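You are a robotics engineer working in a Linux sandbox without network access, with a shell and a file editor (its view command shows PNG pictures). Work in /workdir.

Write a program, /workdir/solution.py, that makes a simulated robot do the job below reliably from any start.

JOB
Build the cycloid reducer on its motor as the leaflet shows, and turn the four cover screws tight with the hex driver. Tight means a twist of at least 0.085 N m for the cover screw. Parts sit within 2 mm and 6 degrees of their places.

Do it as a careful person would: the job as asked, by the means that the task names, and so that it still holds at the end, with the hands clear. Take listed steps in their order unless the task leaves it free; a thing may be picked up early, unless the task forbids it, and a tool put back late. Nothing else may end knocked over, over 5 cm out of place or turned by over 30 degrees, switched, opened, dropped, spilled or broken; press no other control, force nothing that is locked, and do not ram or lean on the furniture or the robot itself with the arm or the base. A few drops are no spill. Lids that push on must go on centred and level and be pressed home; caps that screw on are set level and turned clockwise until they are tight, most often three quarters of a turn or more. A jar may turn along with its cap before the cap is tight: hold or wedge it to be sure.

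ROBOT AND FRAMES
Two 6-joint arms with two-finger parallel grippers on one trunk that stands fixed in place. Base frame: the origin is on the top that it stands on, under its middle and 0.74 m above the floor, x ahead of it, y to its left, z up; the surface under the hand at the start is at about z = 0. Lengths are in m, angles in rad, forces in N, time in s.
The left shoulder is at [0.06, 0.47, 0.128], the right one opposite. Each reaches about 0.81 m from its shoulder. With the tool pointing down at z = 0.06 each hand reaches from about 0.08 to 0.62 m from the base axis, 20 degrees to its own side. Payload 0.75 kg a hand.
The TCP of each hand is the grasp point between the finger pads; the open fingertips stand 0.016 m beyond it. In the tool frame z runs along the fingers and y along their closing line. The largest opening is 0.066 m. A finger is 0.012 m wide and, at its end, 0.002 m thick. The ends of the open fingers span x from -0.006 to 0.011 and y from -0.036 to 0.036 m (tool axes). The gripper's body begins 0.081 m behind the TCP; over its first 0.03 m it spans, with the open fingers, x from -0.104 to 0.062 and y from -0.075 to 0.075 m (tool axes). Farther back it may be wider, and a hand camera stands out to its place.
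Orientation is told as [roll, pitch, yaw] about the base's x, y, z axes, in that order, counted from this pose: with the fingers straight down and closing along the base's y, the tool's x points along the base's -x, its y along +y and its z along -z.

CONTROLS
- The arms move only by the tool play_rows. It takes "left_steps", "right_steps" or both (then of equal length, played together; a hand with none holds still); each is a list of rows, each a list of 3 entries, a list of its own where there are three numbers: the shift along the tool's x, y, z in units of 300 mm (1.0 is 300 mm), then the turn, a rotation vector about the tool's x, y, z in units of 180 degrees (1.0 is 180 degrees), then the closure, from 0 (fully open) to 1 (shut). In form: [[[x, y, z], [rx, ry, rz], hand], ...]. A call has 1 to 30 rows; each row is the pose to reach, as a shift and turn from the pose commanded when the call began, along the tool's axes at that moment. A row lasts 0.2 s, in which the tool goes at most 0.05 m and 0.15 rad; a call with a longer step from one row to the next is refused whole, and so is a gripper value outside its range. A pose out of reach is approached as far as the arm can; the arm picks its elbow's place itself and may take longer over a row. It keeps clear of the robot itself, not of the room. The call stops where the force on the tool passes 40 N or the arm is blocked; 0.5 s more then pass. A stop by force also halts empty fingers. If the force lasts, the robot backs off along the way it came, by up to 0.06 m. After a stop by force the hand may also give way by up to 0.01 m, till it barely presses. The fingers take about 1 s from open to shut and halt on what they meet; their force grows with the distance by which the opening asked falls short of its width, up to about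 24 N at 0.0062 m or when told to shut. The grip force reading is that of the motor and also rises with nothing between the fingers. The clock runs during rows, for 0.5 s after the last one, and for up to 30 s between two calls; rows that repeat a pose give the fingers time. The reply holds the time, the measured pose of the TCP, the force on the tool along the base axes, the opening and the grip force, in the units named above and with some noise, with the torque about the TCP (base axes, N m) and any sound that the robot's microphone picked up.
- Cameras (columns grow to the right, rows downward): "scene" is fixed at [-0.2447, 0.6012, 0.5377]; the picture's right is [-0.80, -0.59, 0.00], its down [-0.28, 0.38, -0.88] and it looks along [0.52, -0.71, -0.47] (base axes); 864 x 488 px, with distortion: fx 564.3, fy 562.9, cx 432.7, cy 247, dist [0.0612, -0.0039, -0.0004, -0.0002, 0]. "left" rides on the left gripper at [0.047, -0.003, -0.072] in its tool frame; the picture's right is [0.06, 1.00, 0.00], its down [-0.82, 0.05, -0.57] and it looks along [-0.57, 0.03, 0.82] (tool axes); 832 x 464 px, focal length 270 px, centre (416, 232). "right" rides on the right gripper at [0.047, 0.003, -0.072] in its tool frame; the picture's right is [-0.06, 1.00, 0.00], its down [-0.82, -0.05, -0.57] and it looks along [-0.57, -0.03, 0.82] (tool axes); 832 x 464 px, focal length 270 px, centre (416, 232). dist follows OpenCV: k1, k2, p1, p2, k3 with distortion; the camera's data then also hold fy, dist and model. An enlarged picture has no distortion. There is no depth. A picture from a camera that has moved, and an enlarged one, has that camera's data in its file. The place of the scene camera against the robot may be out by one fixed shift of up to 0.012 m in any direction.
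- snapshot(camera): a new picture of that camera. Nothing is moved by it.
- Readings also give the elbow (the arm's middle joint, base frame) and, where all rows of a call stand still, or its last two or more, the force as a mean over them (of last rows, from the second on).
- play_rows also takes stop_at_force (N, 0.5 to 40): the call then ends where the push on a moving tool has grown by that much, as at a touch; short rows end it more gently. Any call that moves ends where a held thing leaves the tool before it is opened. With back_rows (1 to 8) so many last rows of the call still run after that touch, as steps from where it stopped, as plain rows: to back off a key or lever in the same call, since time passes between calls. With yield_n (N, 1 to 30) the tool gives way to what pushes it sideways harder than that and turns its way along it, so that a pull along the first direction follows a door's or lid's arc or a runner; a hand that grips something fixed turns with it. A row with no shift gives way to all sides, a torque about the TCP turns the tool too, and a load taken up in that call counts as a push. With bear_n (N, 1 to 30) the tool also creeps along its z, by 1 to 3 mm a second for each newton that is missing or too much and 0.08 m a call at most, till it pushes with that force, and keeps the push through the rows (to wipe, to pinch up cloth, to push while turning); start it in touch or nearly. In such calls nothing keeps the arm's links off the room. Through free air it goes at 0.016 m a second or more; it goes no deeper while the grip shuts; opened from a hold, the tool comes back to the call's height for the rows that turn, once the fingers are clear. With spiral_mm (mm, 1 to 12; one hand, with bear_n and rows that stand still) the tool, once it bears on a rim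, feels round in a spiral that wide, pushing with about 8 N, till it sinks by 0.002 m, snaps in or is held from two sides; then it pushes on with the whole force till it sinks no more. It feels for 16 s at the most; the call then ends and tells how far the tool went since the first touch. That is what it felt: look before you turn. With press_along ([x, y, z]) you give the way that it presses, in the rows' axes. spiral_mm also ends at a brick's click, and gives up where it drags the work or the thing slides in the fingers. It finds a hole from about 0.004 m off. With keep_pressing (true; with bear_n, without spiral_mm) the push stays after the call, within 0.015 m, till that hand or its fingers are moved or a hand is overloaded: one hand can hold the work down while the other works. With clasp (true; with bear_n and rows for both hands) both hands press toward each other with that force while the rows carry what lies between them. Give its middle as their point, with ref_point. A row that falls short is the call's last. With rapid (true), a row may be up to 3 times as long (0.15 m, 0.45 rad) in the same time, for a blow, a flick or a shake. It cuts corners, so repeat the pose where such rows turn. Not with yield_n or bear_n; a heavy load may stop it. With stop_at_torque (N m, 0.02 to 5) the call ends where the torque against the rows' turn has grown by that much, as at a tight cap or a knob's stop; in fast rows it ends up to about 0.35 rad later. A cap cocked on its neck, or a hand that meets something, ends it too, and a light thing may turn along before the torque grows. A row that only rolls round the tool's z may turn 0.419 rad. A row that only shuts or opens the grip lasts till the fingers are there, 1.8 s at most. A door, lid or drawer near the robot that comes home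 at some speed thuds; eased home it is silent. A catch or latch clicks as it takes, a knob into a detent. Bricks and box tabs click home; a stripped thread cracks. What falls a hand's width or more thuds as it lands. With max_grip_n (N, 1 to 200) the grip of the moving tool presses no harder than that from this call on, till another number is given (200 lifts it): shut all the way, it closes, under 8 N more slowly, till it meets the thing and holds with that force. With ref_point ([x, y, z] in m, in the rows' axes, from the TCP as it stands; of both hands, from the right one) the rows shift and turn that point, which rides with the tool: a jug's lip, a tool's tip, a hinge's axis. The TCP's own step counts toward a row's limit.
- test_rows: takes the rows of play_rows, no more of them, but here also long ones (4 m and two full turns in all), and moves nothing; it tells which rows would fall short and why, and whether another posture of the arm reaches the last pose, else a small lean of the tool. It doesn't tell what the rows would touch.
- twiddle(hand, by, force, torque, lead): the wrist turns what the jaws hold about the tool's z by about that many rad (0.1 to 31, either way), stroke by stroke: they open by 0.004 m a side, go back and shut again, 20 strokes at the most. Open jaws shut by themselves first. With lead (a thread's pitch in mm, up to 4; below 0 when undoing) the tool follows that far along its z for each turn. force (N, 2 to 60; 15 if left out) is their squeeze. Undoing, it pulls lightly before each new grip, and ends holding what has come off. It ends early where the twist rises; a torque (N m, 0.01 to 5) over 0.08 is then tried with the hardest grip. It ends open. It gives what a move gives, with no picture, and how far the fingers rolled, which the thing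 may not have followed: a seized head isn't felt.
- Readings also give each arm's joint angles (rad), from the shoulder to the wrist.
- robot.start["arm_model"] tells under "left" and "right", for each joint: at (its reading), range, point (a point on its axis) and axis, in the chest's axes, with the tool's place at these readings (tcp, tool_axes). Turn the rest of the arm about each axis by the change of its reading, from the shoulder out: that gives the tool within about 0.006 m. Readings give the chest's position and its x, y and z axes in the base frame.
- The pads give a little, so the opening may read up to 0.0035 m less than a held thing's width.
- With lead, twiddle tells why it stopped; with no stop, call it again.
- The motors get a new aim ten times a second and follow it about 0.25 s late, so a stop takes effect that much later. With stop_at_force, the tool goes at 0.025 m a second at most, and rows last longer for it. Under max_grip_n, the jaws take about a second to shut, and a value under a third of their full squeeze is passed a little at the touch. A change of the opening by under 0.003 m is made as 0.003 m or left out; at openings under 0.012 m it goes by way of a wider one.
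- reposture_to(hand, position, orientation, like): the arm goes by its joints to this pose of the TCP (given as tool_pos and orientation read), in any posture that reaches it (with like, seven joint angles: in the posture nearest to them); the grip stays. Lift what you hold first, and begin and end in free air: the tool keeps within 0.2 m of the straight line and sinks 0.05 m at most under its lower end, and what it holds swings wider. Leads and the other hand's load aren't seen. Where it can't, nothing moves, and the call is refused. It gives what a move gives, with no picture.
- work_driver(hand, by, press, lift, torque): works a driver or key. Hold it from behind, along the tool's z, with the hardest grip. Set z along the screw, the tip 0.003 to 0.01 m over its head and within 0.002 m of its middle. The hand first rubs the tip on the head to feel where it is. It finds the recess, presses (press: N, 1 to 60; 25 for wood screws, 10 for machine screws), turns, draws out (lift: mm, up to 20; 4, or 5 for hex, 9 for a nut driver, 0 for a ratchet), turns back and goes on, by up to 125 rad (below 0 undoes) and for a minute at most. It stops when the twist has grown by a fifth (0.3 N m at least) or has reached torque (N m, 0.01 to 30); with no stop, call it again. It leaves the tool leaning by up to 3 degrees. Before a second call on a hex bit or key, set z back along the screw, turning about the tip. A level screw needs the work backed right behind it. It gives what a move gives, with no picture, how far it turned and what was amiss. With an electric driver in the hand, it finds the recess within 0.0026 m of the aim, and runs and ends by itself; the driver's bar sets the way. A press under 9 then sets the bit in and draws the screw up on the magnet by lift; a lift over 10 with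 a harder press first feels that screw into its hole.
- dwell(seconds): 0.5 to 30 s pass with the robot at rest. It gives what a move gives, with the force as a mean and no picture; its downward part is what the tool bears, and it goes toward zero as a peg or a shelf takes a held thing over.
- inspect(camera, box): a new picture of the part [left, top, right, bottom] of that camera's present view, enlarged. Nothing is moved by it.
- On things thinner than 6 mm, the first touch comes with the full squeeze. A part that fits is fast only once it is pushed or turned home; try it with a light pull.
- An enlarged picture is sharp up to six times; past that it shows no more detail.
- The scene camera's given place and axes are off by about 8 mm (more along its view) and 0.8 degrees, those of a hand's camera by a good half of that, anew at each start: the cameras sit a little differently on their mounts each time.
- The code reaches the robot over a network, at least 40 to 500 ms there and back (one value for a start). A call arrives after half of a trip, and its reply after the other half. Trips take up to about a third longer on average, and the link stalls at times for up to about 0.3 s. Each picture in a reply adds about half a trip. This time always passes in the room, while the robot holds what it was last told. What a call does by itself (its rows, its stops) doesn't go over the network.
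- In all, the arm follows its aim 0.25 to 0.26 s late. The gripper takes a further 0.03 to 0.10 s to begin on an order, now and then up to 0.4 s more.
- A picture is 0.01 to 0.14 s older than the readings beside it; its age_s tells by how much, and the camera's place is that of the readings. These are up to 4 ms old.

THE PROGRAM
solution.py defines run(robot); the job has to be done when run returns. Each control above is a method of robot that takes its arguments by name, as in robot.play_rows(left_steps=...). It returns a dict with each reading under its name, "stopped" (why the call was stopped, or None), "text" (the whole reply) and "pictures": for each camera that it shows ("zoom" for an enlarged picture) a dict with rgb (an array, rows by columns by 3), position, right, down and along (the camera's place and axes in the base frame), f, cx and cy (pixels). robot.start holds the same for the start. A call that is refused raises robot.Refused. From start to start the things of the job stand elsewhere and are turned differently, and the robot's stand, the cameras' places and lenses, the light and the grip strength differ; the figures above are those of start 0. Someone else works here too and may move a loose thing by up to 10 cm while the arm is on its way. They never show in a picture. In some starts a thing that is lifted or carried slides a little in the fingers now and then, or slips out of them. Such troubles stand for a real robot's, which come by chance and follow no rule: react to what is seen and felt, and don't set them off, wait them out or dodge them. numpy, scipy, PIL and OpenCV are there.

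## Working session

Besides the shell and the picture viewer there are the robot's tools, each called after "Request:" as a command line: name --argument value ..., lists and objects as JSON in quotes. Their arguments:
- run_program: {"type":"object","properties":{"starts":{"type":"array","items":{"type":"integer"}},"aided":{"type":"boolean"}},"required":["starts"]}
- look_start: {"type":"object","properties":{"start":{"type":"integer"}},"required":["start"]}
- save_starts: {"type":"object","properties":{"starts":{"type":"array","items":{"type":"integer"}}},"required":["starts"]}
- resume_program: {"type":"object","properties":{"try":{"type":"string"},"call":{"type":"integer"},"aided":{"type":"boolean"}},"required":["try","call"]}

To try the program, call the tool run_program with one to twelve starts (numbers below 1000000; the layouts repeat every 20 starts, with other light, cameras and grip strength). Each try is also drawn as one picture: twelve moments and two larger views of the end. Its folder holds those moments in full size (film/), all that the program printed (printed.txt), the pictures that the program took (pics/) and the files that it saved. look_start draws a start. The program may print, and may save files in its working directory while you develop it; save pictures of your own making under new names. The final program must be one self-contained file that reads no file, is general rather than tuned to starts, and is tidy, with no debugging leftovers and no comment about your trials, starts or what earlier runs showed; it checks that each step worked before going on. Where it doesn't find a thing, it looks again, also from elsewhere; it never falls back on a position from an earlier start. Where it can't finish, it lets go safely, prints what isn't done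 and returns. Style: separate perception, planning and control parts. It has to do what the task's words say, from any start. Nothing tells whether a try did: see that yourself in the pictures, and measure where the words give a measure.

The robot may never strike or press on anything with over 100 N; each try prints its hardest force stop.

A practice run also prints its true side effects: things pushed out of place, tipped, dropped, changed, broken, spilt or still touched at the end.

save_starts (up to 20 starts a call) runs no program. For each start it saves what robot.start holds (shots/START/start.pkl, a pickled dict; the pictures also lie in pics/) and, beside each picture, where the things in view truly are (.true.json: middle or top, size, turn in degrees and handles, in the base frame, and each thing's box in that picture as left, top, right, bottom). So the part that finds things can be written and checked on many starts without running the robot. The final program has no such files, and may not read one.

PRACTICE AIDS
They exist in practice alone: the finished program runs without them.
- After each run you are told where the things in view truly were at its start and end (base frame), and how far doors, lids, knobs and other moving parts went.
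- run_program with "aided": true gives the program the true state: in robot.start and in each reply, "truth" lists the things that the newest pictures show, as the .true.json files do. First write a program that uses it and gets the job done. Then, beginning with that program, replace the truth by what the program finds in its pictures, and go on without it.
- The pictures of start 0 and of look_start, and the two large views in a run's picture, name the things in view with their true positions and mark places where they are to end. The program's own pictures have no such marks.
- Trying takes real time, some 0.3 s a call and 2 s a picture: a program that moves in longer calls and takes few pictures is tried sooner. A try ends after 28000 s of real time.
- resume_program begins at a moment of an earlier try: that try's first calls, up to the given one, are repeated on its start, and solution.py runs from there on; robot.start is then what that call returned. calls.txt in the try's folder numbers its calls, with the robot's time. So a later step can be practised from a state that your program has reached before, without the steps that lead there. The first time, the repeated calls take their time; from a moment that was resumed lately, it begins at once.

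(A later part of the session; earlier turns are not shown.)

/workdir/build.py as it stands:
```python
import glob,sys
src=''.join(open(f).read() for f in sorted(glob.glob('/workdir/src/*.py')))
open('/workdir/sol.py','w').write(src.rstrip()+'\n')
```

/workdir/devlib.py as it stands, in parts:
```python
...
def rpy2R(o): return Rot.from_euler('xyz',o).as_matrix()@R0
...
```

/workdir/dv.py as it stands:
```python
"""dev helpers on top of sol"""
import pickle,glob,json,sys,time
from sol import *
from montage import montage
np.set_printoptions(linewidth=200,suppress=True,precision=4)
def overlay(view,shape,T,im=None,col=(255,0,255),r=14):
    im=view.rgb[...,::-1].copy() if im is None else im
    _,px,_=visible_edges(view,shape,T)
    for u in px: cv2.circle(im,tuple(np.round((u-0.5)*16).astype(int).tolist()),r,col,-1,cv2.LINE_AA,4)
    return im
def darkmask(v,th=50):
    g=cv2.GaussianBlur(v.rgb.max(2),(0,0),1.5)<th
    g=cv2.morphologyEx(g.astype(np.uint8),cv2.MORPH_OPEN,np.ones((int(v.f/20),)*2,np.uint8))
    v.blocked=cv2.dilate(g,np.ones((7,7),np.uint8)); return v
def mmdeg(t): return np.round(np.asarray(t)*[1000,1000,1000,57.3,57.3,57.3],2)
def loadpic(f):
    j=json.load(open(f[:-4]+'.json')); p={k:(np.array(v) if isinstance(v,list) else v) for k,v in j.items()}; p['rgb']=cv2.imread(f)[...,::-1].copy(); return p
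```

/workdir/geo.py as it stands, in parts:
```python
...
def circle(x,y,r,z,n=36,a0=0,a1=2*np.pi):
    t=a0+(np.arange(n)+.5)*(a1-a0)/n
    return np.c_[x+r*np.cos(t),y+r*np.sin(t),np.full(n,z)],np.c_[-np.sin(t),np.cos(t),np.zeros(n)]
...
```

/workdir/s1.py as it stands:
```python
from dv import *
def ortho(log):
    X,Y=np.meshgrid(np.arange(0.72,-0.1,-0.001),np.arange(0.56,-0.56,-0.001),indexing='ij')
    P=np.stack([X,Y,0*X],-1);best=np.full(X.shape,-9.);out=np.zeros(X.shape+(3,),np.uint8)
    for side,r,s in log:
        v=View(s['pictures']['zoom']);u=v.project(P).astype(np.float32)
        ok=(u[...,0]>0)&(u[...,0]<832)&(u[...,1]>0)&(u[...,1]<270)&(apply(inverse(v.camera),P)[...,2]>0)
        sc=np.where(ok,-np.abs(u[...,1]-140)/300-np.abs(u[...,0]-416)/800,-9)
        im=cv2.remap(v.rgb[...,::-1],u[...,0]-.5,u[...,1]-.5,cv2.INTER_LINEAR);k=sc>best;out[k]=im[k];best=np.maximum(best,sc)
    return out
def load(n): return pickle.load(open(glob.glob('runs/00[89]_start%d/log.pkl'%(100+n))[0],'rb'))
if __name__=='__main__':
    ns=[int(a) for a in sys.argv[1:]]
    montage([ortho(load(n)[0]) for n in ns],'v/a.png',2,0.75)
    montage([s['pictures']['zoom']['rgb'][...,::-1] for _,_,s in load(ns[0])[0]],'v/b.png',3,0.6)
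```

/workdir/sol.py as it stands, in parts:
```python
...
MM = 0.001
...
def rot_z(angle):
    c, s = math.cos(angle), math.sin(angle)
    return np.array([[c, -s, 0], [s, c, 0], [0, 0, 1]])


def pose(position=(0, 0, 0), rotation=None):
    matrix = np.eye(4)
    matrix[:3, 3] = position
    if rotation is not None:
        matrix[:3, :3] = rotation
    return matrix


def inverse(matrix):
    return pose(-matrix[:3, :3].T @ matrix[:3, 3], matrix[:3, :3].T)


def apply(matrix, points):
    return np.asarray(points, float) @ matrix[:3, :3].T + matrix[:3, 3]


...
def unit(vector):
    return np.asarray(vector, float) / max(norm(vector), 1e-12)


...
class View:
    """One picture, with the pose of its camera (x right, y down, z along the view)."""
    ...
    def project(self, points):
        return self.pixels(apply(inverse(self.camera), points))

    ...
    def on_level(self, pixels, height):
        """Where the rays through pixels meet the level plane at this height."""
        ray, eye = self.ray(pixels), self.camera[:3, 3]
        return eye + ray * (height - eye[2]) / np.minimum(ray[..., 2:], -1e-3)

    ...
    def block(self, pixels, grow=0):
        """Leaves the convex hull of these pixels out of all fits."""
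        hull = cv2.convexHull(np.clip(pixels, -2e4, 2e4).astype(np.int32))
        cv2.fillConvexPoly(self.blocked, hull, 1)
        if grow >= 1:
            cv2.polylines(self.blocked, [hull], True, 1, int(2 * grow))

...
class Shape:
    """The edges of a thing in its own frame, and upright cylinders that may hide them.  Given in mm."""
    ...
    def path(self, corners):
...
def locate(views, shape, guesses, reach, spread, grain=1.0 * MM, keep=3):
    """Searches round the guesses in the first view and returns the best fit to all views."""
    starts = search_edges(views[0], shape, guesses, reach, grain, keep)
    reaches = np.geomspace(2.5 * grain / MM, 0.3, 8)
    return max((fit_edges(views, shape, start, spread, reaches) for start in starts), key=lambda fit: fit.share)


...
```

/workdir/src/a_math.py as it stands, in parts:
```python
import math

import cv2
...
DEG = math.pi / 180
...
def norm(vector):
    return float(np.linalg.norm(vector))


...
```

View /workdir/v/a.png

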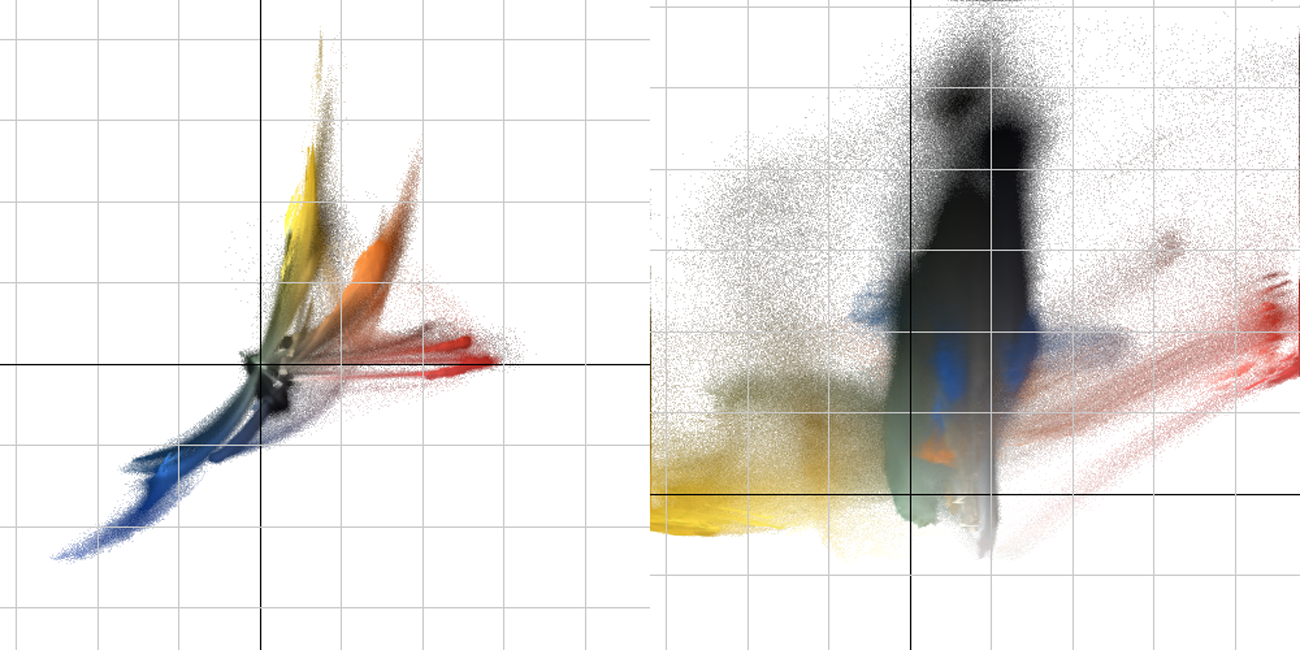

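```bash
cd /workdir && cat > src/c_spot.py <<'EOF'
# ======================================================================================
# Perception: the own fingers, and things on the bench by their colours
# ======================================================================================


def finger_outline(opening):
    """For each finger (mm, hand frame): outer root, outer tip, the two inner tips, inner root."""
    corners = np.array([[13.4, 12.9, -8.0], [8.6, 1.5, 17.0], [8.6, 0, 17.0], [-1.25, -0.1, 16.7], [-14.1, 3.5, -18.3]])
    return [(corners + (0, opening / 2 / MM, 0)) * (1, side, 1) for side in (-1, 1)]


def finger_shape(opening):
    shape = Shape(0.8)
    for outer_root, outer_tip, front, back, inner_root in finger_outline(opening):
        for a, b in ((outer_tip, outer_root), (front, back), (back, inner_root)):
            shape.path([a + 0.5 * unit(b - a), b - 0.5 * unit(b - a)])
    return shape


def block_fingers(view, hand, opening):
    for outer_root, outer_tip, front, back, inner_root in finger_outline(opening):
        shoulder = outer_tip + 0.6 * (outer_root - outer_tip)
        root = back + 2.1 * (inner_root - back)
        outward = (0, math.copysign(250, root[1]), 0)
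        corners = np.array([shoulder + outward, shoulder, outer_tip, front, back, root, root + outward])
        view.block(view.project(apply(hand, corners * MM)), grow=view.f / 130)


def colour_masks(view):
    """Which pixels have which colour, judged against the bench's green."""
    tone = np.log(cv2.GaussianBlur(view.rgb.astype(np.float32), (0, 0), 0.8) + 8)
    red, blue, light = tone[..., 0] - tone[..., 1], tone[..., 2] - tone[..., 1], tone[..., 1]
    green = (np.abs(red + blue + 0.26) < 0.13) & (np.abs(red - blue) < 0.22) & (light > 4.3) & (view.blocked == 0)
    bench = [np.median(c[green]) for c in (red, blue, light)] if green.mean() > 0.02 else [-0.12, -0.12, 5.1]
    red, blue, light = red - bench[0], blue - bench[1], light - bench[2]
    hue, chroma = np.degrees(np.arctan2(blue, red)), np.hypot(red, blue)
    masks = {
        "bench": (red + blue < 0.13) & (chroma < 0.2) & (light > -0.9),
        "brass": (np.abs(hue + 73) < 18) & (chroma > 0.35),
        "orange": (np.abs(hue + 40) < 15) & (chroma > 0.5),
        "red": (np.abs(hue + 2) < 18) & (chroma > 0.6),
        "blue": (np.abs(hue - 138) < 25) & (chroma > 0.4),
        "black": (light < -0.85) & (chroma < 0.45),
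        "pale": (red + blue > 0.14) & (chroma < 0.4) & (light > -0.5),
    }
    masks["grey"] = ~masks["bench"] & (chroma < 0.4)
    return {name: mask.astype(np.float32) for name, mask in masks.items()}


def annulus(inner, outer):
    return lambda x, y: (np.hypot(x, y) >= inner) & (np.hypot(x, y) <= outer)


def oblong(low, high, half):
    return lambda x, y: (x >= low) & (x <= high) & (np.abs(y) <= half)


def frame(inside, outside):
    return lambda x, y: outside(x, y) & ~inside(x, y)


def cross(reach, half):
    return lambda x, y: annulus(25, reach)(x, y) & (np.abs(np.abs(x) - np.abs(y)) < half * math.sqrt(2))


def screw_patch(x, y):
    return oblong(-11, 5, 2.3)(x, y) | oblong(5, 10.5, 4.3)(x, y)


# kind: half its size and the grain (mm), the turns to try, the least score, and its patches,
# each with colour, height (mm), region and weight.
PATTERNS = {
    "roller": (17, 1.0, [0], 0.68, [("brass", 16, annulus(4.0, 6.3), 1), ("bench", 8, annulus(12, 16), 1)]),
    "cam": (22, 1.5, [0], 0.68, [("red", 17, annulus(7, 11), 1), ("bench", 8, annulus(17, 21), 1)]),
    "disc": (50, 3.0, [0], 0.62, [("orange", 8, annulus(0, 38), 2), ("bench", 4, annulus(43, 49), 1)]),
    "flange": (46, 2.0, [0], 0.8, [("black", 16, annulus(0, 28), 1), ("bench", 16, annulus(35, 44), 1)]),
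    "bearing": (32, 1.5, [0], 0.68, [("grey", 12, annulus(13, 20), 2), ("bench", 6, annulus(26, 31), 1),
                                     ("bench", 6, annulus(0, 7), 0.4)]),
    "cover": (84, 3.0, np.arange(0, 90, 6), 0.65, [("blue", 5, cross(80, 9), 1), ("blue", 15, annulus(21, 26), 0.3)]),
    "screw": (20, 0.8, np.arange(0, 360, 15), 0.72,
              [("black", 4, screw_patch, 1), ("bench", 4, frame(oblong(-14, 14, 7), oblong(-18, 18, 11)), 0.7),
               ("bench", 4, frame(oblong(-11, 2, 4.2), oblong(-11, 2, 6.5)), 0.3)]),
    "driver": (26, 2.0, [0], 0.7, [("red", 128, annulus(8, 13), 2), ("bench", 128, annulus(20, 25), 0.3)]),
    "rack": (92, 2.0, np.arange(0, 180, 4), 0.75,
             [("brass", 20, oblong(-72, 72, 10), 1), ("bench", 10, frame(oblong(-90, 90, 20), oblong(-90, 90, 28)), 0.3)]),
    "motor": (96, 4.0, np.arange(0, 90, 8), 0.6,
              [("pale", 58, oblong(-60, 60, 60), 1), ("bench", 20, annulus(92, 96), 0.1)]),
}


def level_map(view, image, height, corner, grain, cells):
    """The image as it lies on a level plane; rows run along y and columns along x."""
    to_world = np.array([[grain, 0, corner[0]], [0, grain, corner[1]], [0, 0, height], [0, 0, 1]])
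    lens = np.array([[view.f, 0, view.middle[0] - 0.5], [0, view.f, view.middle[1] - 0.5], [0, 0, 1]])
    to_image = lens @ inverse(view.camera)[:3] @ to_world
    flat = cv2.warpPerspective(image, to_image, cells, flags=cv2.INTER_LINEAR | cv2.WARP_INVERSE_MAP)
    ahead = to_image[2, 0] * np.arange(cells[0]) + to_image[2, 1] * np.arange(cells[1])[:, None] + to_image[2, 2]
    return flat * (ahead > 0).astype(np.float32)


def spot(view, masks, kind, most=8):
    """Places on the bench that look like this kind of thing, as (score, pose), the best first."""
    half, grain, turns, least, patches = PATTERNS[kind]
    eye = view.camera[:3, 3]
    border = view.on_level([(x, y) for x in (0, view.width) for y in (0, view.height)], 0.0)[:, :2]
    corner = np.maximum(border.min(0) - half * MM, eye[:2] - 1.1 * eye[2])
    far = np.minimum(border.max(0) + half * MM, eye[:2] + 1.1 * eye[2])
    cells = tuple(np.maximum((far - corner) / (grain * MM), 4).astype(int).tolist())
    free = (view.blocked == 0).astype(np.float32)
    maps = [[level_map(view, image, height * MM, corner, grain * MM, cells) for image in (masks[colour] * free, free)]
            for colour, height, _, _ in patches]
    if maps[0][0].sum() < 5:
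        return []
    x, y = np.meshgrid(*[np.arange(-round(half / grain), round(half / grain) + 1) * grain] * 2)
    scores = []
    for turn in np.radians(turns):
        score = 0
        for index, ((coloured, seen), (_, _, region, weight)) in enumerate(zip(maps, patches)):
            kernel = region(x * math.cos(turn) + y * math.sin(turn), y * math.cos(turn) - x * math.sin(turn))
            kernel = (kernel / kernel.sum()).astype(np.float32)
            hits, shown = (cv2.filter2D(m, -1, kernel, borderType=cv2.BORDER_CONSTANT) for m in (coloured, seen))
            share = hits / np.maximum(shown, 0.8 if index == 0 else 0.5)
            score = score + weight * (share if index else share - 2 * np.maximum(0.5 - share, 0))
        scores.append(score / sum(patch[3] for patch in patches))
    best, found = np.max(scores, 0), []
    while len(found) < most and best.max() > least:
        row, column = np.unravel_index(best.argmax(), best.shape)
        turn = math.radians(turns[int(np.argmax([score[row, column] for score in scores]))])
        found.append((float(best.max()), pose([*(corner + np.array([column, row]) * grain * MM), 0], rot_z(turn))))
        cv2.circle(best, (int(column), int(row)), round(0.8 * half / grain), 0, -1)
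    return found


EOF
python3 build.py
cat > s3.py <<'EOF'
from s1 import *
from devlib import rpy2R
NAMES={'ring roller':'roller','eccentric cam':'cam','cycloid disc':'disc','output flange':'flange','output bearing':'bearing','reducer cover':'cover','cover screw':'screw','stubby hex driver':'driver','leaflet':'leaflet'}
def handpose(r,side): return pose(r[side+'_tool_pos'],rpy2R(r[side+'_orientation']))
def fingerfit(v,H,w):
    return locate([v],finger_shape(w),[H],0.02,[.006]*3+[.009]*3,grain=0.7*MM)
if __name__=='__main__':
  out={}
  for n in range(20):
    log,sc=load(n);T={}
    for side,r,s in log:
        for t in s['truth']: T[(NAMES[t['name']],tuple(np.round(t['centre'][:2],2)))]=t
    res=[];t0=time.time();fs=[]
    for side,r,s in log:
        v=View(s['pictures']['zoom']);H=handpose(r,side);w=r[side+'_grip_width']
        f=fingerfit(v,H,w);mount=inverse(f.pose)@v.camera;fs.append((f.share,mount[:3,3]*1000))
        v.camera=H@mount;block_fingers(v,H,w);m=colour_masks(v)
        res.append((side,H,mount,v,{k:spot(v,m,k) for k in PATTERNS}))
    print(n,'%.1fs'%(time.time()-t0),np.round([f[0] for f in fs],2),np.round(np.ptp([f[1] for f in fs[:5]],axis=0),1),np.round(np.ptp([f[1] for f in fs[5:]],axis=0),1))
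    for x in res: x[3]._blurred={}
    pickle.dump((res,list(T.items())),open('v/sv%d.pkl'%n,'wb'))
EOF
python3 s3.py
```

```text
Still running in the background as job /tmp/bash_jobs.1000/7c8755e44c97 (pid 2619).
```

```bash
cd /workdir; ls v/sv*; top -bn1 | head -12
```

```text
v/sv0.pkl
v/sv1.pkl
v/sv10.pkl
v/sv11.pkl
v/sv2.pkl
v/sv3.pkl
v/sv4.pkl
v/sv5.pkl
v/sv6.pkl
v/sv7.pkl
v/sv8.pkl
v/sv9.pkl
top - 10:26:35 up 53 min,  0 users,  load average: 1.00, 0.91, 0.60
Tasks: 83 total, 2 running, 81 sleep, 0 d-sleep, 0 stopped, 0 zombie
%Cpu(s): 51.1 us,  2.2 sy,  0.0 ni, 42.2 id,  0.0 wa,  0.0 hi,  0.0 si,  4.4 st 
MiB Mem :   3984.7 total,   3144.2 free,    625.9 used,    440.3 buff/cache     
MiB Swap:      0.0 total,      0.0 free,      0.0 used.   3358.9 avail Mem 

  PID USER      PR  NI    VIRT    RES    SHR S  %CPU  %MEM     TIME+ COMMAND
 2624 agent     20   0  837208 381244  50620 R  98.9   9.3   9:49.80 python3.13
  716 root      20   0       0      0      0 I   4.9   0.0   0:09.80 kdamond.0
    1 root      10 -10   65400  13344  10036 S   0.0   0.3   0:18.39 process_a+
    2 root      20   0       0      0      0 S   0.0   0.0   0:00.00 kthreadd
    3 root      20   0       0      0      0 S   0.0   0.0   0:00.00 pool_work+
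```

```bash
cd /workdir; kill -- -$(cat /tmp/bash_jobs.1000/7c8755e44c97/pid); python3 - <<'EOF'
s=open('src/c_spot.py').read()
i=s.index('def spot(view')
s=s[:i]+'''@functools.cache
def stencils(kind):
    """For each patch of a pattern, its kernels at all the turns."""
    half, grain, turns, _, patches = PATTERNS[kind]
    x, y = np.meshgrid(*[np.arange(-round(half / grain), round(half / grain) + 1) * grain] * 2)
    cos, sin = (f(np.radians(turns))[:, None, None] for f in (np.cos, np.sin))
    regions = [region(x * cos + y * sin, y * cos - x * sin) for _, _, region, _ in patches]
    return [(region / region.sum((1, 2), keepdims=True)).astype(np.float32) for region in regions]


def pattern_score(kind, maps, kernels):
    score, weights = 0, [patch[3] for patch in PATTERNS[kind][4]]
    for index, (layers, kernel, weight) in enumerate(zip(maps, kernels, weights)):
        hits, shown = (cv2.filter2D(layer, -1, kernel, borderType=cv2.BORDER_CONSTANT) for layer in layers)
        score = score + weight * hits / np.maximum(shown, 0.5 if index else 0.8)
    return score / sum(weights)


def spot(view, masks, kind):
    """Places on the bench that look like this kind of thing, as (score, pose), the best first."""
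    half, grain, turns, least, patches = PATTERNS[kind]
    eye, size = view.camera[:3, 3], round(half / grain)
    border = view.on_level([(x, y) for x in (0, view.width) for y in (0, view.height)], 0.0)[:, :2]
    corner = np.maximum(border.min(0) - half * MM, eye[:2] - 0.1 - 0.8 * eye[2])
    far = np.minimum(border.max(0) + half * MM, eye[:2] + 0.1 + 0.8 * eye[2])
    cells = tuple(np.maximum((far - corner) / (grain * MM), 4).astype(int).tolist())
    free = (view.blocked == 0).astype(np.float32)
    maps = [[level_map(view, image, height * MM, corner, grain * MM, cells) for image in (masks[colour] * free, free)]
            for colour, height, _, _ in patches]
    kernels = [kernel.mean(0) for kernel in stencils(kind)]
    rough = pattern_score(kind, maps, kernels) * (cv2.filter2D(maps[0][0], -1, kernels[0]) > 0.08)
    found = []
    for _ in range(12):
        row, column = np.unravel_index(rough.argmax(), rough.shape)
        if rough[row, column] < 0.25:
            break
        cv2.circle(rough, (int(column), int(row)), size, 0, -1)
        top, left = max(0, row - 2 * size), max(0, column - 2 * size)
        near = [[layer[top:row + 2 * size, left:column + 2 * size] for layer in layers] for layers in maps]
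        scores = np.array([pattern_score(kind, near, kernels) for kernels in zip(*stencils(kind))])
        turn, row, column = np.unravel_index(scores.argmax(), scores.shape)
        place = pose([*(corner + np.array([left + column, top + row]) * grain * MM), 0], rot_z(turns[turn] * DEG))
        if scores.max() > least and all(norm(place[:2, 3] - other[:2, 3]) > 0.6 * half * MM for _, other in found):
            found.append((float(scores.max()), place))
    return sorted(found, key=lambda item: -item[0])


'''
s=s.replace('"screw": (20, 0.8,','"screw": (20, 1.0,')
open('src/c_spot.py','w').write(s)
s=open('src/a_math.py').read().replace('import math\n','import functools\nimport math\n',1);open('src/a_math.py','w').write(s)
EOF
python3 build.py; timeout 550 python3 -u s3.py
```

```text
0 23.9s [0.99 1.   1.   0.95 0.99 0.82 0.99 0.98 0.99 0.99] [0.1 0.1 0. ] [0.1 0.2 0.1]
1 24.7s [0.6  0.64 1.   1.   0.63 1.   1.   1.   0.99 0.98] [1.9 4.1 6.5] [0.2 0.1 0.1]
2 23.0s [0.89 1.   1.   1.   0.99 1.   0.96 1.   0.97 1.  ] [0.1 0.2 0.1] [0.2 0.3 0.1]
3 24.3s [0.99 0.67 0.71 0.72 0.65 1.   0.96 0.99 0.96 0.96] [1.8 3.3 5.8] [0.1 0.1 0.1]
4 24.4s [1.   0.98 0.99 1.   0.95 1.   0.98 1.   0.96 0.99] [0.1 0.1 0.1] [0.1 0.2 0.1]
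5 21.0s [1.   0.99 0.99 0.99 0.98 0.94 0.99 1.   1.   1.  ] [0.  0.1 0. ] [0.1 0.1 0. ]
6 23.4s [1.   0.98 1.   0.99 0.7  1.   0.98 0.97 0.98 0.95] [1.4 2.1 4.2] [0.2 0.3 0.1]
7 22.9s [0.98 0.99 1.   1.   0.98 0.99 0.99 0.97 1.   0.98] [0.1 0.2 0.1] [0.2 0.2 0.2]
8 22.8s [0.94 0.98 1.   1.   0.87 0.99 0.99 0.98 1.   1.  ] [0.1 0.2 0.1] [0.1 0.4 0.1]
9 23.3s [0.98 1.   0.98 0.99 0.99 0.99 0.96 0.99 0.99 0.98] [0.2 0.1 0.1] [0.3 0.3 0.3]
10 23.4s [0.99 0.98 0.97 0.92 0.97 0.64 0.76 0.99 0.99 0.71] [0.1 0.2 0.1] [2.  3.1 6.6]
11 24.0s [0.98 0.95 0.99 1.   1.   0.99 0.96 0.97 0.97 0.96] [0.1 0.1 0.1] [0.1 0.4 0. ]
12 24.6s [1.   0.98 0.99 0.98 0.97 1.   0.98 0.97 1.   0.67] [0.1 0.2 0. ] [3.6 3.5 8.9]
13 24.3s [0.99 0.99 1.   0.75 0.97 0.93 0.97 0.96 0.96 0.99] [0.4 0.5 1.8] [0.1 0.3 0. ]
14 21.1s [0.99 0.99 0.99 0.96 0.99 0.98 0.99 1.   0.99 1.  ] [0.1 0.1 0.1] [0.1 0.2 0.1]
15 20.0s [0.99 0.99 1.   1.   0.99 0.54 0.76 0.65 0.63 0.61] [0.1 0.2 0.1] [1.6 2.8 6.1]
16 20.1s [0.99 0.96 0.73 1.   1.   0.99 1.   0.99 1.   0.97] [1.  1.3 3.7] [0.1 0.2 0.2]
17 20.6s [0.98 0.99 1.   0.99 0.99 0.99 0.99 1.   0.99 1.  ] [0.1 0.1 0.1] [0.1 0.1 0. ]
18 23.5s [0.81 0.78 0.81 0.81 0.81 0.75 0.97 0.98 0.97 0.98] [0.2 0.2 0.1] [0.6 0.7 1.9]
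19 25.3s [0.99 0.52 0.58 0.98 0.6  0.65 0.74 0.68 0.66 0.74] [2.3 2.6 6.8] [2.4 3.9 8. ]
```

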